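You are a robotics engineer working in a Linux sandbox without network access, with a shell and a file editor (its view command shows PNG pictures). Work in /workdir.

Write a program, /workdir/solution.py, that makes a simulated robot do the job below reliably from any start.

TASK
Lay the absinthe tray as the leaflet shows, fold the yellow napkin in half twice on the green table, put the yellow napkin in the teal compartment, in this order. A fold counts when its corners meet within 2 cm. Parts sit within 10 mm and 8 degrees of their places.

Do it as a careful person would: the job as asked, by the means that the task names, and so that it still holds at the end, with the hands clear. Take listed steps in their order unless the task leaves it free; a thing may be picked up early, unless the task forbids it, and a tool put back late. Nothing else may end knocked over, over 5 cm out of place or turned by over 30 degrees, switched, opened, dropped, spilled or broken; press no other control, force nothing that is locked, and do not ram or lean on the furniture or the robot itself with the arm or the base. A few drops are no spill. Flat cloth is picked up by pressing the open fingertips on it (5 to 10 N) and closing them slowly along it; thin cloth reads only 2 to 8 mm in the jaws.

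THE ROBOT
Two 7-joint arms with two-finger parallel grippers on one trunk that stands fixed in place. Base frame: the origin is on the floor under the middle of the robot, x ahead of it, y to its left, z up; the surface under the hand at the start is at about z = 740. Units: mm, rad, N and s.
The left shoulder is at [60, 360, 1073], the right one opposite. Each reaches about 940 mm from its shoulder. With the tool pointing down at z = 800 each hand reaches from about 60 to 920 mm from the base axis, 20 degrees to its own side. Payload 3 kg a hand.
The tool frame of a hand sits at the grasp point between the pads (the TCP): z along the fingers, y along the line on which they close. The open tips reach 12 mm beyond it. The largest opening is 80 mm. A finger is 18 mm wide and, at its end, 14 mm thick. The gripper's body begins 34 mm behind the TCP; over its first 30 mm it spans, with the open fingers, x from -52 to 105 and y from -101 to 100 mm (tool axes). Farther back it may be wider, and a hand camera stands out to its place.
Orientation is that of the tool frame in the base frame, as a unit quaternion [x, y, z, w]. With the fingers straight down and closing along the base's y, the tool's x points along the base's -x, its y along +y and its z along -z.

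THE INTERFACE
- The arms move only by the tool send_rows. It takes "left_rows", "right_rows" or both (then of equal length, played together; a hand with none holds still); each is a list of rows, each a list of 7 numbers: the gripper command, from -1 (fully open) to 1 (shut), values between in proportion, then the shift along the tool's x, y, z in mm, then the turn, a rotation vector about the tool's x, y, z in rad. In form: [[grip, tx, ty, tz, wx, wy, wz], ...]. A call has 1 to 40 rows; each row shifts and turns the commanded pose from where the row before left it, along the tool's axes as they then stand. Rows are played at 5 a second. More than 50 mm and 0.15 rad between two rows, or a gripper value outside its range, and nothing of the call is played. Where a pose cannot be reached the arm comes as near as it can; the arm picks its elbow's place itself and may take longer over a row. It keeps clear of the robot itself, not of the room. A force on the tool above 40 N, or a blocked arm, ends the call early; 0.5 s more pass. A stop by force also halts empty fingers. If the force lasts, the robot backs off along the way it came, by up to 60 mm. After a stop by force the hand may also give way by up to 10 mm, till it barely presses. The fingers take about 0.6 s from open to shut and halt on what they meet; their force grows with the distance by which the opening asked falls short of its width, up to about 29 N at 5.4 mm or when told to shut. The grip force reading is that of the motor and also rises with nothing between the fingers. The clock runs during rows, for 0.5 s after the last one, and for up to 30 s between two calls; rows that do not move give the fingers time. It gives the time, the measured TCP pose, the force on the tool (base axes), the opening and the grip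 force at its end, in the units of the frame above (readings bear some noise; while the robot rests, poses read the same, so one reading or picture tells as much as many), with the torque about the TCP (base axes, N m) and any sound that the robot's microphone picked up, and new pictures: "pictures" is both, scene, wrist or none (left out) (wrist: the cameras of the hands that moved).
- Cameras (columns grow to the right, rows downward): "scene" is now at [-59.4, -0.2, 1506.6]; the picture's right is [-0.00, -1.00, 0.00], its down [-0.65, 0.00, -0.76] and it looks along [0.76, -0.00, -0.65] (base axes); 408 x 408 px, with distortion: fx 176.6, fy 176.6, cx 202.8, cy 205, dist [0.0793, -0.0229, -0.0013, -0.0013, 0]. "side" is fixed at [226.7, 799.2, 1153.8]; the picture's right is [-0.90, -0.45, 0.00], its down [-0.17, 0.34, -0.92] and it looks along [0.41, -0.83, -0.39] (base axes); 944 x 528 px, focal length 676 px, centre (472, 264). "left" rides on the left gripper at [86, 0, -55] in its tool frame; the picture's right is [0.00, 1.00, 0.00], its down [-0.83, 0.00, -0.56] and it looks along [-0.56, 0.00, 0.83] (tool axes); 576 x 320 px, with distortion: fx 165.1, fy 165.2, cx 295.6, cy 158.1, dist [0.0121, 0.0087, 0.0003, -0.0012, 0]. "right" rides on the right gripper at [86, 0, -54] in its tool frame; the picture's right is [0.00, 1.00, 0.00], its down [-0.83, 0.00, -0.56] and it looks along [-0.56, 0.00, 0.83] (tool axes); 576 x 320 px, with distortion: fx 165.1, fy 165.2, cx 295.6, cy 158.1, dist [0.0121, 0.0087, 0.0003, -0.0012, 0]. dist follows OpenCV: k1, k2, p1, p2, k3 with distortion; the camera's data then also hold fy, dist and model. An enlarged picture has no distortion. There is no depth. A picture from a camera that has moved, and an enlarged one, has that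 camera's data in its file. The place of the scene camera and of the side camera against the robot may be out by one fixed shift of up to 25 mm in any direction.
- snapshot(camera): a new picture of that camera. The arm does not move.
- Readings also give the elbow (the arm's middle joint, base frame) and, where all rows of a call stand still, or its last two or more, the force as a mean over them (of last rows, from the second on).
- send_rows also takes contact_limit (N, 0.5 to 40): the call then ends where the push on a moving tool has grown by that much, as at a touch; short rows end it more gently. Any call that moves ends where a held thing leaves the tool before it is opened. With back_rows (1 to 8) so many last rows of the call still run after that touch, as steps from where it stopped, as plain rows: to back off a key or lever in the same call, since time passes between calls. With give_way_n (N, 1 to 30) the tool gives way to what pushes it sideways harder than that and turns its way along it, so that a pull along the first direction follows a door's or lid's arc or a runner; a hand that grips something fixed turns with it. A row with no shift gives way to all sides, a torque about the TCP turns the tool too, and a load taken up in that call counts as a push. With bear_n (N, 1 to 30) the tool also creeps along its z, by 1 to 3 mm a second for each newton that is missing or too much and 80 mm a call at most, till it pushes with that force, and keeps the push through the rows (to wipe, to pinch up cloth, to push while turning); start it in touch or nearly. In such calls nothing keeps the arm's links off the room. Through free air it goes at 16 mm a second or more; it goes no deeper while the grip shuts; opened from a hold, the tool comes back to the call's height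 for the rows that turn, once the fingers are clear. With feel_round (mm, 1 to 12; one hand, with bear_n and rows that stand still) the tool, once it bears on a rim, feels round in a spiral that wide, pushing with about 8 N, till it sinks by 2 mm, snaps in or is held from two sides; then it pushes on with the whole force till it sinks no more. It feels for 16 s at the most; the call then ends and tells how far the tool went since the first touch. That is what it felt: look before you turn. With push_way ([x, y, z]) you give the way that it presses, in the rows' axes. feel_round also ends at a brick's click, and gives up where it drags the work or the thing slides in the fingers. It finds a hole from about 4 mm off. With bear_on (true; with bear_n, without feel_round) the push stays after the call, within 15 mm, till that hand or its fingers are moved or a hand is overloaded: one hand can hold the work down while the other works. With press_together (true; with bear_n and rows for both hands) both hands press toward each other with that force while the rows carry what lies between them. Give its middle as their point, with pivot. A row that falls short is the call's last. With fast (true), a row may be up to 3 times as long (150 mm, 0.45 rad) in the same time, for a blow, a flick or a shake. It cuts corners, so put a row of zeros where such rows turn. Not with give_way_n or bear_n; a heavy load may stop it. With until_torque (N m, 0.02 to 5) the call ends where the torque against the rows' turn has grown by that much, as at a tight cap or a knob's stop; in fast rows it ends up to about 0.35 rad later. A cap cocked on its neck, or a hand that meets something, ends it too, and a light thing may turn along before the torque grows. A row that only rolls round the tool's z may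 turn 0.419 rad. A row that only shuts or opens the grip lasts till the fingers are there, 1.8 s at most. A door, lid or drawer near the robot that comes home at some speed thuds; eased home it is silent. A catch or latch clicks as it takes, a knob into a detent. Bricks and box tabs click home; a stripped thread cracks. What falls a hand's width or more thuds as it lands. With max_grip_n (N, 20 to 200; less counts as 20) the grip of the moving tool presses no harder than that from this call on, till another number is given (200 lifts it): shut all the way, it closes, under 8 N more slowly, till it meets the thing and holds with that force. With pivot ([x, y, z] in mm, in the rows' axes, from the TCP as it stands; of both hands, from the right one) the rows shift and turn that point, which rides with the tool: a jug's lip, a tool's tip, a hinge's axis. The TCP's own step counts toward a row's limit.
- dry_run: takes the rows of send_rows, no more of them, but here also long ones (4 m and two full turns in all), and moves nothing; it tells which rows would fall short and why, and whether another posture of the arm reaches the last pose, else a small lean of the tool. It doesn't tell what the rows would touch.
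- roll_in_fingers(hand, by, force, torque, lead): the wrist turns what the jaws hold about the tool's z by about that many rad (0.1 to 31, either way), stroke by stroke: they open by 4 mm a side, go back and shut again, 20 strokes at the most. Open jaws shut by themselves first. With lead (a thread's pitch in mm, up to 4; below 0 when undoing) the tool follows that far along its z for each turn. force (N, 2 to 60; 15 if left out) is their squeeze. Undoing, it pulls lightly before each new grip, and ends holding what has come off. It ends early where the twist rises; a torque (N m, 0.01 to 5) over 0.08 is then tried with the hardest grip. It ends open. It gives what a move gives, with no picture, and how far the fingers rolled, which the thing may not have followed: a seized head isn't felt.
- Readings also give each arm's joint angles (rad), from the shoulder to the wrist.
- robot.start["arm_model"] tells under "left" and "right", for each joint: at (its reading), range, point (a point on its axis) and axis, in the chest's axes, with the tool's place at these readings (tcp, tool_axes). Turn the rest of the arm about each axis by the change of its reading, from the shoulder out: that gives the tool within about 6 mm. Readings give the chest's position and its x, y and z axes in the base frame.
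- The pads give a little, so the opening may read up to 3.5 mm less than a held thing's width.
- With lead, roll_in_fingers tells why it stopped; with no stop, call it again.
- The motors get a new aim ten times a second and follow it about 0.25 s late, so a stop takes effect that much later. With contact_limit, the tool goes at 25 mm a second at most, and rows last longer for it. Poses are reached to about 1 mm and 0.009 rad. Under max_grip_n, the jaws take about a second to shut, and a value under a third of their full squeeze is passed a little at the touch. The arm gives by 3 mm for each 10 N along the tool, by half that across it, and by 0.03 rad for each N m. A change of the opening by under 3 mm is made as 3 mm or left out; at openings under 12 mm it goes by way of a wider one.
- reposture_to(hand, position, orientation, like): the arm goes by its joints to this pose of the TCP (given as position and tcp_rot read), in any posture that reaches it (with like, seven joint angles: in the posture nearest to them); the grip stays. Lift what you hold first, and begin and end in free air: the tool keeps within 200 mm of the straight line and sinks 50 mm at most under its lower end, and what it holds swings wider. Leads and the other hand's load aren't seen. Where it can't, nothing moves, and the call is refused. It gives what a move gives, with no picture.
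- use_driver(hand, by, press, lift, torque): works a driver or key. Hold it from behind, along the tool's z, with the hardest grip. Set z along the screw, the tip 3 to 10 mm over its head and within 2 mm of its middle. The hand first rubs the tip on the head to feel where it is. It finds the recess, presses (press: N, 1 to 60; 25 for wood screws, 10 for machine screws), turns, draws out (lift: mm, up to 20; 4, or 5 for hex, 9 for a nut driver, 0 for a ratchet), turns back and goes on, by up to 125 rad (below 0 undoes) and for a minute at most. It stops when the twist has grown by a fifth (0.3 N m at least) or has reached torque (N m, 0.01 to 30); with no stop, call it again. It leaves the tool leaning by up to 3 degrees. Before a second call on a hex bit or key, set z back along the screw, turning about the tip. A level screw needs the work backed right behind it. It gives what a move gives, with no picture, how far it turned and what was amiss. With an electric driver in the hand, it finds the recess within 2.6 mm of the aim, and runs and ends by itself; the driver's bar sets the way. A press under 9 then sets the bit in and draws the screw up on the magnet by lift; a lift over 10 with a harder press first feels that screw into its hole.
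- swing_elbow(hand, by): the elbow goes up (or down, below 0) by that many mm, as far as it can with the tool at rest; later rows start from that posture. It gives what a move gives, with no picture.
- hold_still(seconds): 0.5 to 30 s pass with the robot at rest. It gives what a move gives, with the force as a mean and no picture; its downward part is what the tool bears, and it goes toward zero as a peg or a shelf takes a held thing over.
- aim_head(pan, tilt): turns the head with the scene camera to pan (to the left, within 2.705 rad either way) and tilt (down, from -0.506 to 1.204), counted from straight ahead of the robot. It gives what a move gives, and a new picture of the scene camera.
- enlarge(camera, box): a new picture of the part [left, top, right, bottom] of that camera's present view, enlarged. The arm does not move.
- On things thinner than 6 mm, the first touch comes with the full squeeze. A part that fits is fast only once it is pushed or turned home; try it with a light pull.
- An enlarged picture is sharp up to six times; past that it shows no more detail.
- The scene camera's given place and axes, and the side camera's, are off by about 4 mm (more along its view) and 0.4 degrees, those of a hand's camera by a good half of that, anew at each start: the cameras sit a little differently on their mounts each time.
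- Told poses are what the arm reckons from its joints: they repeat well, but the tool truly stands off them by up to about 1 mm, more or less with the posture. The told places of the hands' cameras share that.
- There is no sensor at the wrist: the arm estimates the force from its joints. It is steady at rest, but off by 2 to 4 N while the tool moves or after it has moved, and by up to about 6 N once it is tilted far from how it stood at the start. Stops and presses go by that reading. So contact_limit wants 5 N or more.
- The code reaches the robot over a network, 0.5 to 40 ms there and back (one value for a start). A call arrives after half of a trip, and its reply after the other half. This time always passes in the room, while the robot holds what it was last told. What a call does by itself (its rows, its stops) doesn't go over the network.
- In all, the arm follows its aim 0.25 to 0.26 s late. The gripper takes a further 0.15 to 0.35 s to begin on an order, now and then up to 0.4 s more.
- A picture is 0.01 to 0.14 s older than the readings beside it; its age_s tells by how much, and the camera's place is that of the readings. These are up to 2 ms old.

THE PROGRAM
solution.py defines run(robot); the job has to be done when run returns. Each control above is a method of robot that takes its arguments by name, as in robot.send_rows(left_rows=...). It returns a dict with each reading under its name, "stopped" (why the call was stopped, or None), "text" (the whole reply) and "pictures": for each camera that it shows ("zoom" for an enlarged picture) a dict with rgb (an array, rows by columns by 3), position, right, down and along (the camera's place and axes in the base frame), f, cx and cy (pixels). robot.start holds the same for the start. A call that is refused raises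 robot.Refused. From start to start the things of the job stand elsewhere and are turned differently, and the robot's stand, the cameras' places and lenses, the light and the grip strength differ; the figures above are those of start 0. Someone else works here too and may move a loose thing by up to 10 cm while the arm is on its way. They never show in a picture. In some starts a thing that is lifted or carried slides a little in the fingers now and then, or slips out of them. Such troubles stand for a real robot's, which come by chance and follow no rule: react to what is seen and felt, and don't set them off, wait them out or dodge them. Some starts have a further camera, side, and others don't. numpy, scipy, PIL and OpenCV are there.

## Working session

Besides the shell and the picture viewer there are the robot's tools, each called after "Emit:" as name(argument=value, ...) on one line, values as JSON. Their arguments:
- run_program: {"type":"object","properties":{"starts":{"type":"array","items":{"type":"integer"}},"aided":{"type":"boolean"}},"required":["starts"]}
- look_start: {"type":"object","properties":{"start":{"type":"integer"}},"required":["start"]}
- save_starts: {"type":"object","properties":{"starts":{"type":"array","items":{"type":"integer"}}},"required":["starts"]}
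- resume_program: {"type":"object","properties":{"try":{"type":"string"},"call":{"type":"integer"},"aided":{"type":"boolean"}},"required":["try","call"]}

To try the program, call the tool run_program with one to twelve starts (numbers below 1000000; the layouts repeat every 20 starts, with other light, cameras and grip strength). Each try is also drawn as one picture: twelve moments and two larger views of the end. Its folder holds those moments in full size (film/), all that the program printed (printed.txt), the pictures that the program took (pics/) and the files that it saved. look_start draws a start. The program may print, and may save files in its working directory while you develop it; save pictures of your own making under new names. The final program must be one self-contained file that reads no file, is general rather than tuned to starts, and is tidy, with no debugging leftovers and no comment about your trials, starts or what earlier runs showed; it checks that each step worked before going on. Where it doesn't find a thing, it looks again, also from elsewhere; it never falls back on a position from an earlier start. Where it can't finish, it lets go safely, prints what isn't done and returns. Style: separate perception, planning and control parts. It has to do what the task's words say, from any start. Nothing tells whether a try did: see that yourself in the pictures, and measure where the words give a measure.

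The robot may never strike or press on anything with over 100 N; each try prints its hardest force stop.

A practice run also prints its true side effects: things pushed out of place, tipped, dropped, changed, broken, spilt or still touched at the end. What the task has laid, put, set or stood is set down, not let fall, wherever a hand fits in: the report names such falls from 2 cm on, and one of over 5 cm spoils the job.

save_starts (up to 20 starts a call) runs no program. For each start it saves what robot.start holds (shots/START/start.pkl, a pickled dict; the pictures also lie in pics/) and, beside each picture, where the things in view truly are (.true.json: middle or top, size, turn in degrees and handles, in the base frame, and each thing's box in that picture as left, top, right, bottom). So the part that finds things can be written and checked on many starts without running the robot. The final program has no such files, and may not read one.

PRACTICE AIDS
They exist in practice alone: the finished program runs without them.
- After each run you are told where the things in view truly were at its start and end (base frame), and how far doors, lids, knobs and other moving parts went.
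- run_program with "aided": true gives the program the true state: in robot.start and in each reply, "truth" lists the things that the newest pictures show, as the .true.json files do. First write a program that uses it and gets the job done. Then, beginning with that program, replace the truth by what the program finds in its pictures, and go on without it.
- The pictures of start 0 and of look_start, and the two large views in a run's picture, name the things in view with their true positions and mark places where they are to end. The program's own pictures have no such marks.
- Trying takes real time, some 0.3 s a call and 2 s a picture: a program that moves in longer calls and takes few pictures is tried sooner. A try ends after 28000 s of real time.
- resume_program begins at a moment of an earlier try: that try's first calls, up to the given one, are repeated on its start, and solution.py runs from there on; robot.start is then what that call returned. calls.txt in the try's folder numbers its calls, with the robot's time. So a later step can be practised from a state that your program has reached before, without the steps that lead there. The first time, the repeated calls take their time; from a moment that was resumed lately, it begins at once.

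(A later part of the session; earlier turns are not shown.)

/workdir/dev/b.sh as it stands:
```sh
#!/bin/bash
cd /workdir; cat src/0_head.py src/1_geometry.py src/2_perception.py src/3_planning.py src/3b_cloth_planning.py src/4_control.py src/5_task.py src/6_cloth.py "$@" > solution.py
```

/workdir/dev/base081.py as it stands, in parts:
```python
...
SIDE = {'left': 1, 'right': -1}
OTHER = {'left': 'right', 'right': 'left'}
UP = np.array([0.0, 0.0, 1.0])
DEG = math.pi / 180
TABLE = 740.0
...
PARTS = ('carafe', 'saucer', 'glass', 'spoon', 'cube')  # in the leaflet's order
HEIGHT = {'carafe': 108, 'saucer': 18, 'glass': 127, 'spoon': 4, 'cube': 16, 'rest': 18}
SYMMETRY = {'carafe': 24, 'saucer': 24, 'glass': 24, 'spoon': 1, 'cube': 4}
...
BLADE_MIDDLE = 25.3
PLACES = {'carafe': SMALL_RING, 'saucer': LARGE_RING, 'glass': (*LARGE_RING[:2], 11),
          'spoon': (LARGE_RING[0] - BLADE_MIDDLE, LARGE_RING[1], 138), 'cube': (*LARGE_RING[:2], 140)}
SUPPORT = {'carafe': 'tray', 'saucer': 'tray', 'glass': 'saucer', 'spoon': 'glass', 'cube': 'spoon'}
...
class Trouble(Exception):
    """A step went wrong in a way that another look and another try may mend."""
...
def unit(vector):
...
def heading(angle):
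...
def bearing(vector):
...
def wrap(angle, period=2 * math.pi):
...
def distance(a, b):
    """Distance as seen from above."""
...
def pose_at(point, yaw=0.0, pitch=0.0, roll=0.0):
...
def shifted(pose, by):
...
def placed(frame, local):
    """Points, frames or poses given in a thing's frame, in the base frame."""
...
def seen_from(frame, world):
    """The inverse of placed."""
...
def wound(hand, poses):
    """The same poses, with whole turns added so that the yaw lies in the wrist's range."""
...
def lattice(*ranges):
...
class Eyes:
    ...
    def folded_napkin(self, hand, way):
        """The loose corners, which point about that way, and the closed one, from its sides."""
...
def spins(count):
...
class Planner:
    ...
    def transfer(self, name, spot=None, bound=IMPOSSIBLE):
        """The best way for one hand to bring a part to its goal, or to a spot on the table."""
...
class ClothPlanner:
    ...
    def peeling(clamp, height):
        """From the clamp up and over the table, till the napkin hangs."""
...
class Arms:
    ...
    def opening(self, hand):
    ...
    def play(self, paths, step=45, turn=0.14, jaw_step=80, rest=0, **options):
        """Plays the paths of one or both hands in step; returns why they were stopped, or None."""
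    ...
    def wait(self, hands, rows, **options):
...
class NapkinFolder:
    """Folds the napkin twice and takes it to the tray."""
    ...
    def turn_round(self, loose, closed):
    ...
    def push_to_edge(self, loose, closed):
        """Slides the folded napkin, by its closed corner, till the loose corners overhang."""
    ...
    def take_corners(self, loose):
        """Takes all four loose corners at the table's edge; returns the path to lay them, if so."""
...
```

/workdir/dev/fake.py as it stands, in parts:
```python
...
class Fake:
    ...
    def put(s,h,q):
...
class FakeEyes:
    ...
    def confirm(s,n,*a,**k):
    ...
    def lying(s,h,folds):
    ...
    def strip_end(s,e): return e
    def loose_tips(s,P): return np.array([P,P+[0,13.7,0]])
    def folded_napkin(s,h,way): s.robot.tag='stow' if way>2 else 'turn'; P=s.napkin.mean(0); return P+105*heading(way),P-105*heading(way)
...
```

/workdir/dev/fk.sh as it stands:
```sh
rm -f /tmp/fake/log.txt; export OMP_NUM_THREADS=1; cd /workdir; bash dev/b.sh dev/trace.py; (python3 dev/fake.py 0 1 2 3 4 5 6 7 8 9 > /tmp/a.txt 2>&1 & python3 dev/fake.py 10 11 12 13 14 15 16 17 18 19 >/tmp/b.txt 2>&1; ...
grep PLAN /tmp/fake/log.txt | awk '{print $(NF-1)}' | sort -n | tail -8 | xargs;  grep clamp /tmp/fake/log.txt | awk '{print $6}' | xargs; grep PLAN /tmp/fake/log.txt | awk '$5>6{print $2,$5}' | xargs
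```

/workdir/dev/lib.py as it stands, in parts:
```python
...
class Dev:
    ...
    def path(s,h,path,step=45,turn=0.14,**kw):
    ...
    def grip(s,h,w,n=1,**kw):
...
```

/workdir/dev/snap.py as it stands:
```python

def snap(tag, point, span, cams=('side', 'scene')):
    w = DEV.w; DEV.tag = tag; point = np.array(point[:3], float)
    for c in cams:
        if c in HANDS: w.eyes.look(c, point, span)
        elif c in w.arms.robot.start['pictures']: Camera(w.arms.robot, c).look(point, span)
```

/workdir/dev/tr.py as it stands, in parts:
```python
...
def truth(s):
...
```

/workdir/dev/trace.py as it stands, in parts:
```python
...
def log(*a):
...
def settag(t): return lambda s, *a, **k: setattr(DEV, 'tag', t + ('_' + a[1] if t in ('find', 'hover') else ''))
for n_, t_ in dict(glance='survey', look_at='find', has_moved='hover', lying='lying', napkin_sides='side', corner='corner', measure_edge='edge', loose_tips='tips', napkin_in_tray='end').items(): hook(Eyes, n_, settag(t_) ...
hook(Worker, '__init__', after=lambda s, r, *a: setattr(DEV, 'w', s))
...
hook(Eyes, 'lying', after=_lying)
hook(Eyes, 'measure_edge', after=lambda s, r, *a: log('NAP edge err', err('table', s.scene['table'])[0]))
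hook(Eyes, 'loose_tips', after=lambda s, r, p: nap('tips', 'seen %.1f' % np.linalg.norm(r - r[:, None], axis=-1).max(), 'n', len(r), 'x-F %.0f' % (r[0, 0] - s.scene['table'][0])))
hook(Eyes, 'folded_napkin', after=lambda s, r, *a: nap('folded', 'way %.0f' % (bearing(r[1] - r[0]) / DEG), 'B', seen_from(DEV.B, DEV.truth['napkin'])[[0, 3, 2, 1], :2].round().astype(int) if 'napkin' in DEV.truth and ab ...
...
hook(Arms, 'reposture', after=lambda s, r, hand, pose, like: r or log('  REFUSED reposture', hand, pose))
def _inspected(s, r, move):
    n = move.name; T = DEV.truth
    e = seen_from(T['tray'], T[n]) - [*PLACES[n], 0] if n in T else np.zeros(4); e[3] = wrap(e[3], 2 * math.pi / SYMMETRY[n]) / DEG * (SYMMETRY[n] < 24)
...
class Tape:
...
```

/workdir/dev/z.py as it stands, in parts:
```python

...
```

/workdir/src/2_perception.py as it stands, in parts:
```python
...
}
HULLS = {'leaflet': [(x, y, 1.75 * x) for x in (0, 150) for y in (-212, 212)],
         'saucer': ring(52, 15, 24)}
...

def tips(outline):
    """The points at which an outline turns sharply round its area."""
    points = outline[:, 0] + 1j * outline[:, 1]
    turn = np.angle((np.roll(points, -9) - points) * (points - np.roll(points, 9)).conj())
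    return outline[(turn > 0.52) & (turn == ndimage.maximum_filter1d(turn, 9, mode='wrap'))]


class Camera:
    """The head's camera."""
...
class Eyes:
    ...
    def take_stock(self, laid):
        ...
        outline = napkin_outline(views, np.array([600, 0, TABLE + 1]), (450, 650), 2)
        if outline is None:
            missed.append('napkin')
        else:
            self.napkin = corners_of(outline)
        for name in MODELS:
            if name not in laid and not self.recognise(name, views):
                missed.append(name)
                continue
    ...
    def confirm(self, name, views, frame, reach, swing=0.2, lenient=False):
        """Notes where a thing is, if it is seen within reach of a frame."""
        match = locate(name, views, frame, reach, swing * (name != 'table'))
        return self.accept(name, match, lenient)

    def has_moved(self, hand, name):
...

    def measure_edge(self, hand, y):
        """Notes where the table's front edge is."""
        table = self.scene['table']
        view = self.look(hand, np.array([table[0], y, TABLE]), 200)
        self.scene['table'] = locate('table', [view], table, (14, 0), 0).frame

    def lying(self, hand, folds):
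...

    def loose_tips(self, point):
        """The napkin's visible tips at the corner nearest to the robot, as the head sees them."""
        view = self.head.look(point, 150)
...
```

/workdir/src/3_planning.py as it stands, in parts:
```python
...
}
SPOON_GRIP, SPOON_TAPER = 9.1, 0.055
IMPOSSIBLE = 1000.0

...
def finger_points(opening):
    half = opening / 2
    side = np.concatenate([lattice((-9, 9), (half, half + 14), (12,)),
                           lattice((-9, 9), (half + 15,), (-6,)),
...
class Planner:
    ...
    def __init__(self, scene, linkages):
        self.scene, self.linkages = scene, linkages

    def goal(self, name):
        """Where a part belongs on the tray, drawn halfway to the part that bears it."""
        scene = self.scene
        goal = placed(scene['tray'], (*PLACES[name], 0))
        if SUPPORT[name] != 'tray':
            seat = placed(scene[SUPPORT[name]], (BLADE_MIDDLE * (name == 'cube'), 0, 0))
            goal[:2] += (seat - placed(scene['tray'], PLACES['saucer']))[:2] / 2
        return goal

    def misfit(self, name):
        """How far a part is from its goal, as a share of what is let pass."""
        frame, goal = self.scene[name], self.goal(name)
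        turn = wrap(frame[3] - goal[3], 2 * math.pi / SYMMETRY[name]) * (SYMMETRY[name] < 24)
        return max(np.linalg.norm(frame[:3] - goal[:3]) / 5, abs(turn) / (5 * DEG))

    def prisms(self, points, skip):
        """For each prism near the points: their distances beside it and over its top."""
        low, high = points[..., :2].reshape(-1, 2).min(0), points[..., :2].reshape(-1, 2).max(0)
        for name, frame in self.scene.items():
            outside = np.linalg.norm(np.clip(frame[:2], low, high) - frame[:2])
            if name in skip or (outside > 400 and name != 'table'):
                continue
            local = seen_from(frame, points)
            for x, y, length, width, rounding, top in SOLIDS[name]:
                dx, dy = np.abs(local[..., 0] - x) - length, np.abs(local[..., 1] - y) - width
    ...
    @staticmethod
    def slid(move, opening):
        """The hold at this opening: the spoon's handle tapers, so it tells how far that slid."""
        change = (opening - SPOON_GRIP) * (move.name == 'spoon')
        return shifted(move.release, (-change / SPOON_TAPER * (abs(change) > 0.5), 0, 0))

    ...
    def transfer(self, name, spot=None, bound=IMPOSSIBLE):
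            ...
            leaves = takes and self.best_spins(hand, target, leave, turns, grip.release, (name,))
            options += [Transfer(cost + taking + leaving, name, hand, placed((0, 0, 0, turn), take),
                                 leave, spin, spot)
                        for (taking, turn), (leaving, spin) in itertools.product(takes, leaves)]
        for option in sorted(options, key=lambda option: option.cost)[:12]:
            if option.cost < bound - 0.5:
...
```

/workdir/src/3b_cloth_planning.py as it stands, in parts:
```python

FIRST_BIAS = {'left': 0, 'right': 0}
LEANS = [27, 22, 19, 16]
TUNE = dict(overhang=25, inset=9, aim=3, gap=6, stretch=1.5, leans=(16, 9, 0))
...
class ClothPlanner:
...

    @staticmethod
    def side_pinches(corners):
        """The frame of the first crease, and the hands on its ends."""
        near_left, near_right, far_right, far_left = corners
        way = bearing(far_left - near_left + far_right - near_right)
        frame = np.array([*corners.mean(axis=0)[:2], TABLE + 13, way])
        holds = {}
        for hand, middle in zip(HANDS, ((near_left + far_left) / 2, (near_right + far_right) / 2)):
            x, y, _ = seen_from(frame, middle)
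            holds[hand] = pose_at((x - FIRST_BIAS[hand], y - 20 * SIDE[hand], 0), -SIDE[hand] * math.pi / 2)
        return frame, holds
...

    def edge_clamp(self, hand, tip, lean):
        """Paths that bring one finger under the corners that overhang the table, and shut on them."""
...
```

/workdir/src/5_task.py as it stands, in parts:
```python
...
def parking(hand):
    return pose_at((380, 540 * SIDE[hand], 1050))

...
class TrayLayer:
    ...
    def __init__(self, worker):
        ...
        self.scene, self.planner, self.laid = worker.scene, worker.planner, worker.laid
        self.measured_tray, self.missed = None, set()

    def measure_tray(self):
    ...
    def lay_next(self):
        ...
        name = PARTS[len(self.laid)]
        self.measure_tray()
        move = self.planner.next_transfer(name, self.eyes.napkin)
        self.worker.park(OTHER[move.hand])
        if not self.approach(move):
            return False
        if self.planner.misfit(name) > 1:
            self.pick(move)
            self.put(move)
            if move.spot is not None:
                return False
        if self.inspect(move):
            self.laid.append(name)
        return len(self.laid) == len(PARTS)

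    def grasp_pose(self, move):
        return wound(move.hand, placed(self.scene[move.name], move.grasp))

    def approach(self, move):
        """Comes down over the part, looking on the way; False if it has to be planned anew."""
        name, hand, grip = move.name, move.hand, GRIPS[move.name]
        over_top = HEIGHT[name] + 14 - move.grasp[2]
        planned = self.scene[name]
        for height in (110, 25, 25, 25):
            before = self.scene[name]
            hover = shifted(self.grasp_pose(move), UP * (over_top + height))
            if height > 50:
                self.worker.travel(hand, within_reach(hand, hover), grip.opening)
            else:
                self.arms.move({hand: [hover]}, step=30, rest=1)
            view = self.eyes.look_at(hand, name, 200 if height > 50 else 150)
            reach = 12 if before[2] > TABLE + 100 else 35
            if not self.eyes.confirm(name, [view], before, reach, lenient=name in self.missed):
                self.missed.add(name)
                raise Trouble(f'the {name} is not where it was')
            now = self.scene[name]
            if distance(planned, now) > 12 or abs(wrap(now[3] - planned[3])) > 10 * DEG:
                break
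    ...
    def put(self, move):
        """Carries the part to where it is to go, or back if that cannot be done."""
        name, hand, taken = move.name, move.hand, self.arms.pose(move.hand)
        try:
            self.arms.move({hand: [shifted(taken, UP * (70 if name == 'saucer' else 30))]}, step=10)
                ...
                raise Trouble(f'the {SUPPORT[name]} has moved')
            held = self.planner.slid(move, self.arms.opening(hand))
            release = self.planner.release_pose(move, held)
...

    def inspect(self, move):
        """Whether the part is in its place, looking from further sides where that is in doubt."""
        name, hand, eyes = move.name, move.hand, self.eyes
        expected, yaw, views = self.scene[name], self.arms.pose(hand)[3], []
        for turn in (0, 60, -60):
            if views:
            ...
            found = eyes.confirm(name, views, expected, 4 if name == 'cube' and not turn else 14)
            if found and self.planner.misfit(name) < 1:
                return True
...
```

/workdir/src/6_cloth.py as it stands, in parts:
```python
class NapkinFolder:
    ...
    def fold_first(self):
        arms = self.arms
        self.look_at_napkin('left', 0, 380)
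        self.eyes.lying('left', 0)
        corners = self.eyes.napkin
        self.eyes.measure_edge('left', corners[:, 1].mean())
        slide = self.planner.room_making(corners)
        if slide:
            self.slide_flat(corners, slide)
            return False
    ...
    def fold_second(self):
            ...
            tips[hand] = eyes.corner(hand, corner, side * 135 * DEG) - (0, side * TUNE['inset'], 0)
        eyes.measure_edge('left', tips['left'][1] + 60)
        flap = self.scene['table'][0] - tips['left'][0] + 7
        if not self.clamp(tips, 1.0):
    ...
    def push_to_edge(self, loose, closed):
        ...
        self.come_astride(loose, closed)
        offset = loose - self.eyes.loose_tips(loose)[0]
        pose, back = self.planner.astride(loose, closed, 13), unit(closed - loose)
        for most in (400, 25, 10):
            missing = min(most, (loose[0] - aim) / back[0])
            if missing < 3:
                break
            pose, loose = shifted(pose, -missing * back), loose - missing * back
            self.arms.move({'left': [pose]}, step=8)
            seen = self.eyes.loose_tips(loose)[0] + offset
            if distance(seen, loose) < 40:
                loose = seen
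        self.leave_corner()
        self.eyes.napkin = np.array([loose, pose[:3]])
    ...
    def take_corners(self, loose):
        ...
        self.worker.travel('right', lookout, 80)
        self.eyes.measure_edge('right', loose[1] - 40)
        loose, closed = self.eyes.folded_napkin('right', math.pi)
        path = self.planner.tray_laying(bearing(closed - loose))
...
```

```bash
cd /workdir; mkdir -p old/src_081 && cp src/* old/src_081/; python3 - <<'E'
def edit(p,*pairs):
    s=open(p).read()
    for a,b in pairs:
        assert s.count(a)==1,(p,a,s.count(a))
        s=s.replace(a,b)
    open(p,'w').write(s)
edit('src/2_perception.py',
("""            if name not in laid and not self.recognise(name, views):
""","""            settled = name in laid or (name == 'table' and name in self.scene)
            if not settled and not self.recognise(name, views):
"""),
("""        match = locate(name, views, frame, reach, swing * (name != 'table'))
        return self.accept(name, match, lenient)
""","""        return self.accept(name, locate(name, views, frame, reach, swing), lenient)
"""),
('''    def measure_edge(self, hand, y):
        """Notes where the table's front edge is."""
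        table = self.scene['table']
        view = self.look(hand, np.array([table[0], y, TABLE]), 200)
        self.scene['table'] = locate('table', [view], table, (14, 0), 0).frame
''','''    def measure_edge(self, hand, point):
        """Notes exactly where the table's front edge is, which passes near the point."""
        match = search(EDGE, [self.look(hand, point, 200)], np.append(point, 0), (25, 0), [0], 1)
        if match.fit < 0.5:
            raise Trouble('the edge of the table is not in sight')
        self.scene['table'] = match.frame
'''),
("""HULLS = {'leaflet'""","""EDGE = [Layer(0, [[(-8.7, 80), (-8.7, -80)]], 'green')]
HULLS = {'leaflet'"""),
('''def tips(outline):
    """The points at which an outline turns sharply round its area."""
    points = outline[:, 0] + 1j * outline[:, 1]
    turn = np.angle((np.roll(points, -9) - points) * (points - np.roll(points, 9)).conj())
    return outline[(turn > 0.52) & (turn == ndimage.maximum_filter1d(turn, 9, mode='wrap'))]


''',''),
('''    def loose_tips(self, point):
        """The napkin's visible tips at the corner nearest to the robot, as the head sees them."""''',
'''    def nearest_tip(self, point):
        """The napkin's corner that is nearest to the robot, as the head sees it."""'''),
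('''        if outline is None:
            return np.array([point])
        nearest = farthest(outline, math.pi)
        return np.array([nearest, *(tip for tip in tips(outline) if distance(tip, nearest) < 40)])
''','''        return point if outline is None else farthest(outline, math.pi)
'''))
edit('src/3_planning.py',
("SPOON_GRIP, SPOON_TAPER = 9.1, 0.055\n","SPOON_TAPER = 0.055\n"),
("lattice((-9, 9), (half, half + 14), (12,)),","lattice((-9, 9), np.linspace(half, half + 14, 5), (12,)),"),
("""        self.scene, self.linkages = scene, linkages

    def goal(self, name):
        \"\"\"Where a part belongs on the tray, drawn halfway to the part that bears it.\"\"\"
        scene = self.scene
        goal = placed(scene['tray'], (*PLACES[name], 0))
        if SUPPORT[name] != 'tray':
            seat = placed(scene[SUPPORT[name]], (BLADE_MIDDLE * (name == 'cube'), 0, 0))
            goal[:2] += (seat - placed(scene['tray'], PLACES['saucer']))[:2] / 2
        return goal

    def misfit(self, name):
        \"\"\"How far a part is from its goal, as a share of what is let pass.\"\"\"
        frame, goal = self.scene[name], self.goal(name)
        turn = wrap(frame[3] - goal[3], 2 * math.pi / SYMMETRY[name]) * (SYMMETRY[name] < 24)
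        return max(np.linalg.norm(frame[:3] - goal[:3]) / 5, abs(turn) / (5 * DEG))
""","""        self.scene, self.linkages = scene, linkages
        self.failures = []  # part, hand and yaw of each grasp that has led to trouble

    def places(self, name):
        \"\"\"Where a part belongs, counted from the tray and from the part that bears it.\"\"\"
        scene = self.scene
        places = placed(scene['tray'], [(*PLACES[name], 0)] * 2)
        if SUPPORT[name] != 'tray':
            seat = placed(scene[SUPPORT[name]], (BLADE_MIDDLE * (name == 'cube'), 0, 0))
            places[1, :2] += (seat - placed(scene['tray'], PLACES['saucer']))[:2]
        return places

    def goal(self, name):
        return self.places(name).mean(axis=0)

    def misfit(self, name):
        \"\"\"How far a part is from its place, as a share of what the task allows.\"\"\"
        errors = self.scene[name] - self.places(name)
        turn = wrap(errors[0, 3], 2 * math.pi / SYMMETRY[name]) * (SYMMETRY[name] < 24)
        return max(np.linalg.norm(errors[:, :3], axis=1).max() / 10, abs(turn) / (8 * DEG))

    def doubt(self, name, hand, yaw):
        \"\"\"The cost of a grasp like those that have failed.\"\"\"
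        return sum(3 for failure in self.failures
                   if failure[:2] == (name, hand) and abs(wrap(failure[2] - yaw)) < 30 * DEG)
"""),
('''    def slid(move, opening):
        """The hold at this opening: the spoon's handle tapers, so it tells how far that slid."""
        change = (opening - SPOON_GRIP) * (move.name == 'spoon')
''','''    def slid(move, widening):
        """The hold as it is now: the spoon's handle tapers, so the jaws tell how far that slid."""
        change = widening * (move.name == 'spoon')
'''),
("""            options += [Transfer(cost + taking + leaving, name, hand, placed((0, 0, 0, turn), take),
                                 leave, spin, spot)
                        for (taking, turn), (leaving, spin) in itertools.product(takes, leaves)]
""","""            for (taking, turn), (leaving, spin) in itertools.product(takes, leaves):
                grasp = placed((0, 0, 0, turn), take)
                total = cost + taking + leaving + self.doubt(name, hand, frame[3] + grasp[3])
                options.append(Transfer(total, name, hand, grasp, leave, spin, spot))
"""))
edit('src/5_task.py',
("(380, 540 * SIDE[hand], 1050)","(340, 680 * SIDE[hand], 1080)"),
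("""        self.measured_tray, self.missed = None, set()
""","""        self.measured_tray, self.missed, self.corrected = None, set(), []
"""),
("""        self.measure_tray()
        move = self.planner.next_transfer(name, self.eyes.napkin)
        self.worker.park(OTHER[move.hand])
        if not self.approach(move):
            return False
        if self.planner.misfit(name) > 1:
            self.pick(move)
            self.put(move)
            if move.spot is not None:
                return False
        if self.inspect(move):
            self.laid.append(name)
        return len(self.laid) == len(PARTS)
""","""        self.measure_tray()
        if self.in_place(name):
            hand = 'right'
            self.worker.look_from_above(hand, self.scene[name][:3] + UP * HEIGHT[name], 0, 190)
        else:
            self.corrected += [name] * int(self.planner.misfit(name) < 1.5)
            move = self.planner.next_transfer(name, self.eyes.napkin)
            hand = move.hand
            if not self.carry_out(move) or move.spot is not None:
                return False
        if self.inspect(name, hand):
            self.laid.append(name)
        return len(self.laid) == len(PARTS)

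    def in_place(self, name):
        \"\"\"The margin kept to the task's limits shrinks with each attempt to correct a part.\"\"\"
        return self.planner.misfit(name) < min(0.85, 0.65 + 0.1 * self.corrected.count(name))

    def carry_out(self, move):
        yaw = self.grasp_pose(move)[3]
        self.worker.park(OTHER[move.hand])
        try:
            if not self.approach(move):
                return False
            self.pick(move)
            self.put(move)
        except Trouble:
            self.planner.failures.append((move.name, move.hand, yaw))
            raise
        return True
"""),
("""        planned = self.scene[name]
        for height in (110, 25, 25, 25):
            before = self.scene[name]
            hover = shifted(self.grasp_pose(move), UP * (over_top + height))
            if height > 50:
                self.worker.travel(hand, within_reach(hand, hover), grip.opening)
            else:
                self.arms.move({hand: [hover]}, step=30, rest=1)
            view = self.eyes.look_at(hand, name, 200 if height > 50 else 150)
            reach = 12 if before[2] > TABLE + 100 else 35
            if not self.eyes.confirm(name, [view], before, reach, lenient=name in self.missed):
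""","""        planned = self.scene[name]
        on_glass = planned[2] > TABLE + 100  # whose rim misleads a look from afar
        for height in (110, 25, 25, 25):
            before = self.scene[name]
            hover = shifted(self.grasp_pose(move), UP * (over_top + height))
            if height > 50:
                self.worker.travel(hand, within_reach(hand, hover), grip.opening)
                if on_glass:
                    continue
            else:
                self.arms.move({hand: [hover]}, step=30, rest=1)
            view = self.eyes.look_at(hand, name, 200 if height > 50 else 150)
            reach = 8 if on_glass else 35
            if not self.eyes.confirm(name, [view], before, reach, lenient=name in self.missed):
"""),
("""        name, hand, taken = move.name, move.hand, self.arms.pose(move.hand)
""","""        name, hand = move.name, move.hand
        taken, width = self.arms.pose(hand), self.arms.opening(hand)
"""),
("self.planner.slid(move, self.arms.opening(hand))","self.planner.slid(move, self.arms.opening(hand) - width)"),
("""    def inspect(self, move):""","""    def inspect(self, name, hand):"""),
("""        name, hand, eyes = move.name, move.hand, self.eyes
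        expected, yaw, views = self.scene[name], self.arms.pose(hand)[3], []
""","""        eyes, expected, yaw, views = self.eyes, self.scene[name], self.arms.pose(hand)[3], []
"""),
("if found and self.planner.misfit(name) < 1:","if found and self.in_place(name):"))
edit('src/3b_cloth_planning.py',
("FIRST_BIAS = {'left': 0, 'right': 0}\n",""),
("x - FIRST_BIAS[hand]","x"),
("""    def edge_clamp(self""",'''    @staticmethod
    def pushing(pose, loose, aim):
        """The next stride of that push: like a barrow, the napkin is steered from behind."""
        angle = bearing(pose[:3] - loose)
        stride = -min(40, loose[0] - aim) * heading(np.clip(2.5 * angle, -30 * DEG, 30 * DEG))
        return wound('left', pose_at(pose[:3] + stride, angle)), loose + stride

    def edge_clamp(self'''))
edit('src/6_cloth.py',
("""        arms = self.arms
        self.look_at_napkin('left', 0, 380)
        self.eyes.lying('left', 0)
        corners = self.eyes.napkin
        self.eyes.measure_edge('left', corners[:, 1].mean())
""","""        arms = self.arms
        edge = np.array([self.scene['table'][0], self.eyes.napkin[:, 1].mean(), TABLE])
        self.worker.look_from_above('left', edge + (30, 0, 0), 0, 240)
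        self.eyes.measure_edge('left', edge)
        self.look_at_napkin('left', 0, 380)
        self.eyes.lying('left', 0)
        corners = self.eyes.napkin
"""),
("""        eyes.measure_edge('left', tips['left'][1] + 60)
""",""),
("""        self.eyes.measure_edge('right', loose[1] - 40)
""",""),
("""        offset = loose - self.eyes.loose_tips(loose)[0]
        pose, back = self.planner.astride(loose, closed, 13), unit(closed - loose)
        for most in (400, 25, 10):
            missing = min(most, (loose[0] - aim) / back[0])
            if missing < 3:
                break
            pose, loose = shifted(pose, -missing * back), loose - missing * back
            self.arms.move({'left': [pose]}, step=8)
            seen = self.eyes.loose_tips(loose)[0] + offset
            if distance(seen, loose) < 40:
                loose = seen
""","""        offset = loose - self.eyes.nearest_tip(loose)
        pose = self.planner.astride(loose, closed, 27)
        for _ in range(12):
            pose, loose = self.planner.pushing(pose, loose, aim)
            self.arms.move({'left': [pose]}, step=8)
            seen = self.eyes.nearest_tip(loose) + offset
            if distance(seen, loose) < 45:
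                loose = seen
            if loose[0] < aim + 3:
                break
"""))
edit('dev/trace.py',
("loose_tips='tips'","nearest_tip='tips'"),
("""hook(Eyes, 'loose_tips', after=lambda s, r, p: nap('tips', 'seen %.1f' % np.linalg.norm(r - r[:, None], axis=-1).max(), 'n', len(r), 'x-F %.0f' % (r[0, 0] - s.scene['table'][0])))""",
"""hook(Eyes, 'nearest_tip', after=lambda s, r, p: 'napkin' in DEV.truth and log('NAP push hand', DEV.w.arms.pose('left')[:2], 'true x-F %.0f' % (DEV.truth['napkin'][:, 0].min() - s.scene['table'][0]), 'heading %.0f' % (bearing(DEV.truth['napkin_c'] - DEV.truth['napkin'].mean(0)) / DEG), 'seen', r[:2], 'expected', p[:2]))"""),
("""def _inspected(s, r, move):
    n = move.name; T = DEV.truth""","""def _inspected(s, r, n, hand):
    T = DEV.truth"""),
("err('table', s.scene['table'])[0]))","err('table', s.scene['table'])[0] if 'table' in DEV.truth else ''))"))
edit('dev/fake.py',("def loose_tips(s,P): return np.array([P,P+[0,13.7,0]])","def nearest_tip(s,P): return P"))
E
bash dev/fk.sh | grep -vE 'SHORT' | cut -c1-170
```

```text
0 calls 154 rows 1823 rep 32 dev 7 fold2:0.34(r4) stow:0.33(r4) j1/3/5 max [1.33 0.92 2.06] 5s
1 calls 167 rows 1934 rep 35 dev 5 spoon:0.40(l4) fold1:0.38(r4) j1/3/5 max [1.35 0.89 1.98] 8s
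2 calls 128 rows 1631 rep 25 dev 7 carafe:0.39(r4) saucer:0.37(r6) fold1:0.38(r4) stow:0.39(r4) j1/3/5 max [1.84 1.5  1.98] 6s
3 calls 142 rows 1791 rep 31 dev 9 carafe:0.34(r4) saucer:0.29(r6) fold2:0.34(r4) stow:0.33(r4) j1/3/5 max [2.02 1.44 2.06] 10s
4 calls 166 rows 1986 rep 32 dev 6 cube:0.36(r2) fold1:0.38(r4) stow:0.39(r4) j1/3/5 max [1.41 0.88 2.07] 10s
5 calls 141 rows 1711 rep 29 dev 7 fold1:0.38(r4) stow:0.39(r4) j1/3/5 max [1.38 1.02 1.97] 5s
Looking again: the left hand fell short
   big reposture fold2 left [ 1.36  0.68 -1.28  2.2  -2.26 -0.58  1.35] [ 340.  680. 1080.]
6 calls 164 rows 2102 rep 38 dev 317 carafe:0.37(r4) fold2:0.00(l6) j1/3/5 max [1.6  1.33 2.26] 12s
7 calls 137 rows 1680 rep 23 dev 9 carafe:0.34(r4) fold1:0.33(r4) fold2:0.35(r4) stow:0.34(r4) j1/3/5 max [1.28 1.06 2.32] 5s
Looking again: the left hand fell short
   big reposture fold2 left [ 1.45  0.73 -1.25  2.17 -2.24 -0.58  1.44] [ 340.  680. 1080.]
8 calls 188 rows 2310 rep 38 dev 344 fold2:0.00(l6) j1/3/5 max [1.45 1.25 2.24] 9s
9 calls 151 rows 1830 rep 26 dev 5 fold2:0.34(r4) stow:0.33(r4) j1/3/5 max [1.36 1.1  1.99] 9s
10 calls 140 rows 1731 rep 44 dev 10 fold1:0.34(r4) fold2:0.00(r3) stow:0.33(r4) j1/3/5 max [2.25 2.86 1.85] 5s
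11 calls 168 rows 2053 rep 28 dev 7 cube:0.36(r2) j1/3/5 max [1.13 0.79 2.12] 9s
12 calls 126 rows 1586 rep 34 dev 6 carafe:0.33(r4) spoon:0.36(r2) cube:0.39(r4) fold1:0.37(r4) fold2:0.32(r4) stow:0.35(l4) j1/3/5 max [1.31 1.29 1.97] 7s
13 calls 157 rows 1904 rep 33 dev 9 carafe:0.33(r4) saucer:0.24(r6) fold2:0.34(r4) stow:0.33(r4) j1/3/5 max [1.88 1.43 1.99] 10s
14 calls 141 rows 1754 rep 34 dev 7 carafe:0.34(r6) saucer:0.39(r7) fold1:0.38(r4) stow:0.39(r4) j1/3/5 max [1.56 1.16 1.98] 7s
15 calls 153 rows 1845 rep 19 dev 6 cube:0.36(r2) fold2:0.30(l6) j1/3/5 max [1.29 0.84 0.99] 9s
16 calls 126 rows 1490 rep 29 dev 7 cube:0.39(l4) fold1:0.37(r4) fold2:0.32(r4) stow:0.36(l4) j1/3/5 max [1.32 1.13 1.98] 5s
17 calls 149 rows 1773 rep 31 dev 7 carafe:0.37(r4) fold1:0.39(r4) stow:0.38(r4) j1/3/5 max [1.46 1.25 2.34] 7s
18 calls 154 rows 1828 rep 39 dev 7 spoon:0.34(r4) fold1:0.38(r4) j1/3/5 max [1.4  0.86 1.98] 9s
19 calls 149 rows 1785 rep 28 dev 7 fold1:0.38(r4) stow:0.39(r4) j1/3/5 max [1.25 1.   1.98] 5s
2.5 2.6 2.7 3.1 3.7 4.0 4.2 4.7
lean lean 27 27 lean lean 27 27 lean 27 lean 27 lean lean 27 27 lean 27 lean 27 lean 27 lean 27 lean 27 lean lean 27 lean 27 lean 27 lean 27 lean lean 27 lean 27 lean 27
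saucer 6.1 cube 17.7 spoon 9.4 spoon 6.1 carafe 9.7 cube 12.1 cube 10.0 cube 7.8 cube 7.9 saucer 6.1
```

```bash
cd /workdir; python3 - <<'E'
p='src/5_task.py'; s=open(p).read()
s=s.replace("""            self.pick(move)
            self.put(move)
        except Trouble:
            self.planner""","""            if not self.in_place(move.name):
                self.pick(move)
                self.put(move)
        except Trouble:
            self.planner""")
open(p,'w').write(s)
E
bash dev/b.sh dev/trace.py; cat > dev/t_re.py <<'E'
import sys; sys.path[:0]=['/workdir','/workdir/dev']
from fake import *
for k in range(0,20):
    r=Fake(k); w=Worker(r); sc=w.scene; P=w.planner; sc['carafe']=placed(sc['tray'],(*PLACES['carafe'],0)); out=[]
    for a in spins(6):
        sc['saucer']=placed(sc['tray'],(*(np.array(PLACES['saucer'])+7*heading(a)),0)); m=P.transfer('saucer')
        out.append('%s%.0f@%.0f'%(m.hand[0],m.cost,bearing(seen_from(sc['tray'],placed(sc['saucer'],m.grasp))[:3]-PLACES['saucer'])/DEG) if m else 'None')
    print(k,*out)
E
python3 dev/t_re.py; grep -h -B3 -A3 'OFF saucer' runs/081_start7{43,53,50}/log.txt | grep -v ' see ' | cut -c1-160 | head -30
```

```text
0 r10@-146 r7@87 r8@93 r5@180 r10@127 r10@120
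1 r9@146 r5@87 r5@93 r4@-180 r9@127 r9@137
2 r9@146 l5@87 l5@93 r4@-180 r11@143 r10@137
3 r9@146 r9@87 r9@93 r4@-180 r9@127 r9@137
4 r10@-146 r11@-137 r12@-143 r6@180 None None
5 r9@146 r6@87 r6@93 l4@-180 r9@127 r9@137
6 r9@146 l6@87 l6@93 r4@180 r10@60 r10@137
7 r9@146 l6@87 l6@93 r4@180 r9@127 r9@137
8 r9@146 r11@-137 r12@-143 r4@-180 r14@143 r13@137
9 r9@146 r11@-137 r12@-143 r4@-180 r11@143 r10@137
10 r10@-146 r6@87 r6@93 r4@180 r11@60 r11@53
11 r9@-146 r11@-137 r12@-143 r5@180 None None
12 r9@146 r6@87 r6@93 r4@-180 r9@127 r9@137
13 r10@-146 r9@87 r9@93 r4@180 r10@60 r10@53
14 r10@-146 r6@87 r6@93 r13@51 r9@127 r10@120
15 r12@-146 r12@-137 r13@-143 r16@-51 r17@43 r18@37
16 r10@-146 r6@87 r6@93 r4@-180 r9@127 r10@120
17 l9@146 l5@87 l5@93 r4@180 l8@127 l9@137
18 r9@146 r6@87 r6@93 r4@180 r9@127 r9@137
19 r9@146 r6@87 r6@93 l4@180 r9@127 r9@137
OFF saucer misfit 1.06 true [4.3,-4.2,0.,0.] t 221.40 #118
PLAN saucer right cost 3.9 spot None yaw 11 pitch 0 rel roll -36 spin 225 cpu 0.2 #118
--
OFF saucer misfit 1.28 true [-4.2,-0.6,0.,-0.] t 269.20 #145
PLAN saucer right cost 4.9 spot None yaw -26 pitch 0 rel roll -36 spin 300 cpu 0.2 #145
```

```bash
cd /workdir; cat > dev/z9.py <<'E'

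VARS = [
 ('narrow-diag', 0, [(0, 9, 14), (20, 45, 14), (20, 70, 14)]),
 ('rear-stays', 0, [(15, 9, 30), (30, 22, 30), (32, 70, 30)]),
 ('small', 0, [(10, 9, 22), (22, 28, 22), (24, 70, 22)]),
 ('narrow-up', 0, [(0, 9, 14), (4, 70, 14)]),
]
def spread(): C = DEV.truth['napkin']; return max(np.linalg.norm(a - b) for a in C for b in C)
def stow(self):
    arms = self.arms; F = self.scene['table'][0]; cycle = 0
    for _ in range(16):
        self.look_at_napkin('left', 0, 300)
        loose, closed = self.eyes.folded_napkin('left', self.loose_way)
        if abs(bearing(closed - loose)) > 20 * DEG:
            self.turn_round(loose, closed); continue
        if not self.take_corners(self.push_to_edge(loose, closed)): continue
        S0 = spread()
        arms.move({'right': self.planner.peeling(arms.pose('right'), 250)}, step=15, rest=2, slack=15)
        name, lean, leave = VARS[(DEV.v + cycle) % len(VARS)]; face = -1 if (cycle + DEV.v // 4 + cycle // 4) % 2 else 1; cycle += 1
        way = math.pi if face > 0 else 140 * DEG; end = np.array([F + 95, 40 if face > 0 else 120, TABLE + 12, way])
        at = lambda x, z, k=1: within_reach('right', placed(end, (x, 0, z, -face * math.pi / 2, 0, face * k * lean * DEG)))
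        self.worker.travel('right', at(-185, 232, 0), load=self.planner.HANGING, step=25); arms.wait(['right'], 3)
        z = leave[0][1]
        arms.move({'right': [at(-185, 192, 0), at(-140, 152, .3), at(-50, 53 + z, .7), at(0, z)]}, step=15, slack=10, rest=1)
        arms.play({'right': [np.append(at(*leave[0][:2]), leave[0][2])]}, step=6, jaw_step=12, rest=3)
        arms.play({'right': [np.append(at(x, z), o) for x, z, o in leave[1:]]}, step=7, rest=2)
        snap('c', end, 200, ('right',))
        log('NAP rel', name, face, 'S0 %.1f S %.1f' % (S0, spread()), seen_from(shifted(end, -12 * UP), DEV.truth['napkin']).round().astype(int))
        self.eyes.napkin = placed(end, [(-60, 0, -10)]); self.loose_way = way
        if cycle == 6: break
    return True
def setup():
    skip_tray(); DEV.v = variant('z9'); log('VARIANT', DEV.v); NapkinFolder.stow = stow
E
bash dev/b.sh dev/trace.py dev/snap.py dev/z.py dev/z9.py
```

```text
(no output)
```

Emit:
run_program(starts=[761,764,765,779], aided=true)

```text
start 761: the program ran to its end; ended at 335 s after 161 calls; force stops 0; side effects: none; picture: runs/083_start761/film.png
truly, at the start (base frame, mm): walnut serving tray middle [505.0, -369.0, 751.0], turned -168.0 degrees; corked water carafe middle [699.0, 450.0, 794.0], turned -124.0 degrees; green-rimmed saucer middle [469.0, 252.0, 749.0], turned -116.0 degrees; absinthe glass middle [608.0, 263.0, 803.0], turned -152.0 degrees; slotted spoon middle [464.0, 412.0, 760.0], turned 166.0 degrees; sugar cube middle [714.0, 240.0, 748.0], turned 143.0 degrees; yellow napkin middle [516.0, 4.0, 740.0], its own corners [[353.0, 154.0, 741.0], [366.0, -148.0, 741.0], [670.0, -141.0, 741.0], [656.0, 162.0, 741.0]], 100% lying open; green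 table top [670.0, 0.0, 740.0], turned -90.0 degrees; teal compartment top [491.0, -305.0, 746.0], turned -168.0 degrees; leaflet middle [811.0, -128.0, 873.0], turned -93.0 degrees; spoon rest middle [482.0, 408.0, 749.0], turned -104.0 degrees
truly, at the end (base frame, mm): walnut serving tray middle [505.0, -369.0, 751.0], turned -168.0 degrees; corked water carafe middle [699.0, 450.0, 794.0], turned -124.0 degrees; green-rimmed saucer middle [469.0, 252.0, 749.0], turned -116.0 degrees; absinthe glass middle [608.0, 263.0, 803.0], turned -152.0 degrees; slotted spoon middle [464.0, 412.0, 760.0], turned 166.0 degrees; sugar cube middle [714.0, 240.0, 748.0], turned 143.0 degrees; yellow napkin middle [442.0, 91.0, 748.0], its own corners [[374.0, 148.0, 743.0], [377.0, 152.0, 742.0], [374.0, 154.0, 741.0], [387.0, 136.0, 744.0]], 23% lying open; green table top [670.0, 0.0, 740.0], turned -90.0 degrees; teal compartment top [491.0, -305.0, 746.0], turned -168.0 degrees; spoon rest middle [482.0, 408.0, 749.0], turned -104.0 degrees; leaflet middle [811.0, -128.0, 873.0], turned -93.0 degrees
EXC

start 764: the program ran to its end; ended at 514 s after 287 calls; force stops 0; side effects: none; picture: runs/083_start764/film.png
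truly, at the start (base frame, mm): walnut serving tray middle [656.0, -367.0, 751.0], turned -104.0 degrees; corked water carafe middle [804.0, 340.0, 794.0], turned -155.0 degrees; green-rimmed saucer middle [481.0, 226.0, 749.0], turned 16.0 degrees; absinthe glass middle [694.0, 286.0, 803.0], turned -21.0 degrees; slotted spoon middle [551.0, 387.0, 760.0], turned 178.0 degrees; sugar cube middle [593.0, 309.0, 748.0], turned 170.0 degrees; yellow napkin middle [616.0, 4.0, 740.0], its own corners [[453.0, 154.0, 741.0], [466.0, -148.0, 741.0], [770.0, -140.0, 741.0], [756.0, 162.0, 741.0]], 100% lying open; green table top [770.0, 0.0, 740.0], turned -90.0 degrees; teal compartment top [592.0, -351.0, 746.0], turned -104.0 degrees; spoon rest middle [570.0, 386.0, 749.0], turned -92.0 degrees; leaflet middle [883.0, 65.0, 873.0], turned -88.0 degrees
truly, at the end (base frame, mm): walnut serving tray middle [656.0, -367.0, 751.0], turned -104.0 degrees; corked water carafe middle [804.0, 340.0, 794.0], turned -155.0 degrees; green-rimmed saucer middle [457.0, 250.0, 749.0], turned 5.0 degrees; absinthe glass middle [694.0, 286.0, 803.0], turned -21.0 degrees; slotted spoon middle [551.0, 387.0, 760.0], turned 178.0 degrees; sugar cube middle [593.0, 309.0, 748.0], turned 170.0 degrees; yellow napkin middle [464.0, 150.0, 750.0], its own corners [[387.0, 196.0, 740.0], [395.0, 198.0, 740.0], [392.0, 201.0, 739.0], [405.0, 194.0, 745.0]], 22% lying open; green table top [770.0, 0.0, 740.0], turned -90.0 degrees; teal compartment top [592.0, -351.0, 746.0], turned -104.0 degrees; leaflet middle [883.0, 65.0, 873.0], turned -88.0 degrees; spoon rest middle [570.0, 386.0, 749.0], turned -92.0 degrees
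Looking again: the napkin is not seen lying folded twice
Looking again: the napkin is not seen lying folded twice
Looking again: the napkin is not seen lying folded twice
Looking again: the napkin is not seen lying folded twice
Looking again: the napkin is not seen lying folded twice
Looking again: the napkin is not seen lying folded twice
Not done: putting the napkin in the teal compartment (given up after 6 tries)

start 765: the program ran to its end; ended at 561 s after 256 calls; force stops 0; side effects: none; picture: runs/083_start765/film.png
truly, at the start (base frame, mm): walnut serving tray middle [605.0, -377.0, 751.0], turned -17.0 degrees; corked water carafe middle [696.0, 284.0, 794.0], turned -79.0 degrees; green-rimmed saucer middle [504.0, 263.0, 749.0], turned -80.0 degrees; absinthe glass middle [518.0, 469.0, 803.0], turned -133.0 degrees; slotted spoon middle [601.0, 375.0, 760.0], turned 180.0 degrees; sugar cube middle [718.0, 182.0, 748.0], turned 168.0 degrees; yellow napkin middle [650.0, 3.0, 740.0], its own corners [[483.0, 149.0, 741.0], [504.0, -153.0, 741.0], [808.0, -137.0, 741.0], [786.0, 165.0, 741.0]], 100% lying open; green table top [770.0, 0.0, 740.0], turned -90.0 degrees; teal compartment top [586.0, -440.0, 746.0], turned -17.0 degrees; spoon rest middle [620.0, 375.0, 749.0], turned -90.0 degrees
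truly, at the end (base frame, mm): walnut serving tray middle [605.0, -377.0, 751.0], turned -17.0 degrees; corked water carafe middle [696.0, 284.0, 794.0], turned -79.0 degrees; green-rimmed saucer middle [504.0, 263.0, 749.0], turned -80.0 degrees; absinthe glass middle [518.0, 469.0, 803.0], turned -133.0 degrees; slotted spoon middle [601.0, 375.0, 760.0], turned 180.0 degrees; sugar cube middle [718.0, 182.0, 748.0], turned 168.0 degrees; yellow napkin middle [541.0, 94.0, 748.0], its own corners [[461.0, 138.0, 742.0], [463.0, 146.0, 742.0], [460.0, 147.0, 741.0], [481.0, 133.0, 744.0]], 24% lying open; green table top [770.0, 0.0, 740.0], turned -90.0 degrees; teal compartment top [586.0, -440.0, 746.0], turned -17.0 degrees; spoon rest middle [620.0, 375.0, 749.0], turned -90.0 degrees; leaflet middle [938.0, -11.0, 873.0], turned -84.0 degrees

start 779: the program ran to its end; ended at 527 s after 254 calls; force stops 0; side effects: none; picture: runs/083_start779/film.png
truly, at the start (base frame, mm): walnut serving tray middle [637.0, -381.0, 751.0], turned -22.0 degrees; corked water carafe middle [810.0, 212.0, 794.0], turned 175.0 degrees; green-rimmed saucer middle [526.0, 243.0, 749.0], turned -25.0 degrees; absinthe glass middle [634.0, 485.0, 803.0], turned 75.0 degrees; slotted spoon middle [543.0, 376.0, 760.0], turned 177.0 degrees; sugar cube middle [776.0, 412.0, 748.0], turned 60.0 degrees; yellow napkin middle [616.0, 4.0, 740.0], its own corners [[453.0, 154.0, 741.0], [466.0, -148.0, 741.0], [770.0, -141.0, 741.0], [756.0, 162.0, 741.0]], 100% lying open; green table top [770.0, 0.0, 740.0], turned -90.0 degrees; teal compartment top [612.0, -442.0, 746.0], turned -22.0 degrees; spoon rest middle [562.0, 375.0, 749.0], turned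 -93.0 degrees
truly, at the end (base frame, mm): walnut serving tray middle [637.0, -381.0, 751.0], turned -22.0 degrees; corked water carafe middle [810.0, 212.0, 794.0], turned 175.0 degrees; green-rimmed saucer middle [515.0, 269.0, 749.0], turned -31.0 degrees; absinthe glass middle [634.0, 485.0, 803.0], turned 75.0 degrees; slotted spoon middle [543.0, 376.0, 760.0], turned 177.0 degrees; sugar cube middle [776.0, 412.0, 748.0], turned 60.0 degrees; yellow napkin middle [472.0, 157.0, 745.0], its own corners [[383.0, 214.0, 739.0], [384.0, 208.0, 741.0], [386.0, 200.0, 743.0], [392.0, 208.0, 739.0]], 26% lying open; green table top [770.0, 0.0, 740.0], turned -90.0 degrees; teal compartment top [612.0, -442.0, 746.0], turned -22.0 degrees; spoon rest middle [562.0, 375.0, 749.0], turned -93.0 degrees
Looking again: the napkin is not seen lying folded twice
```

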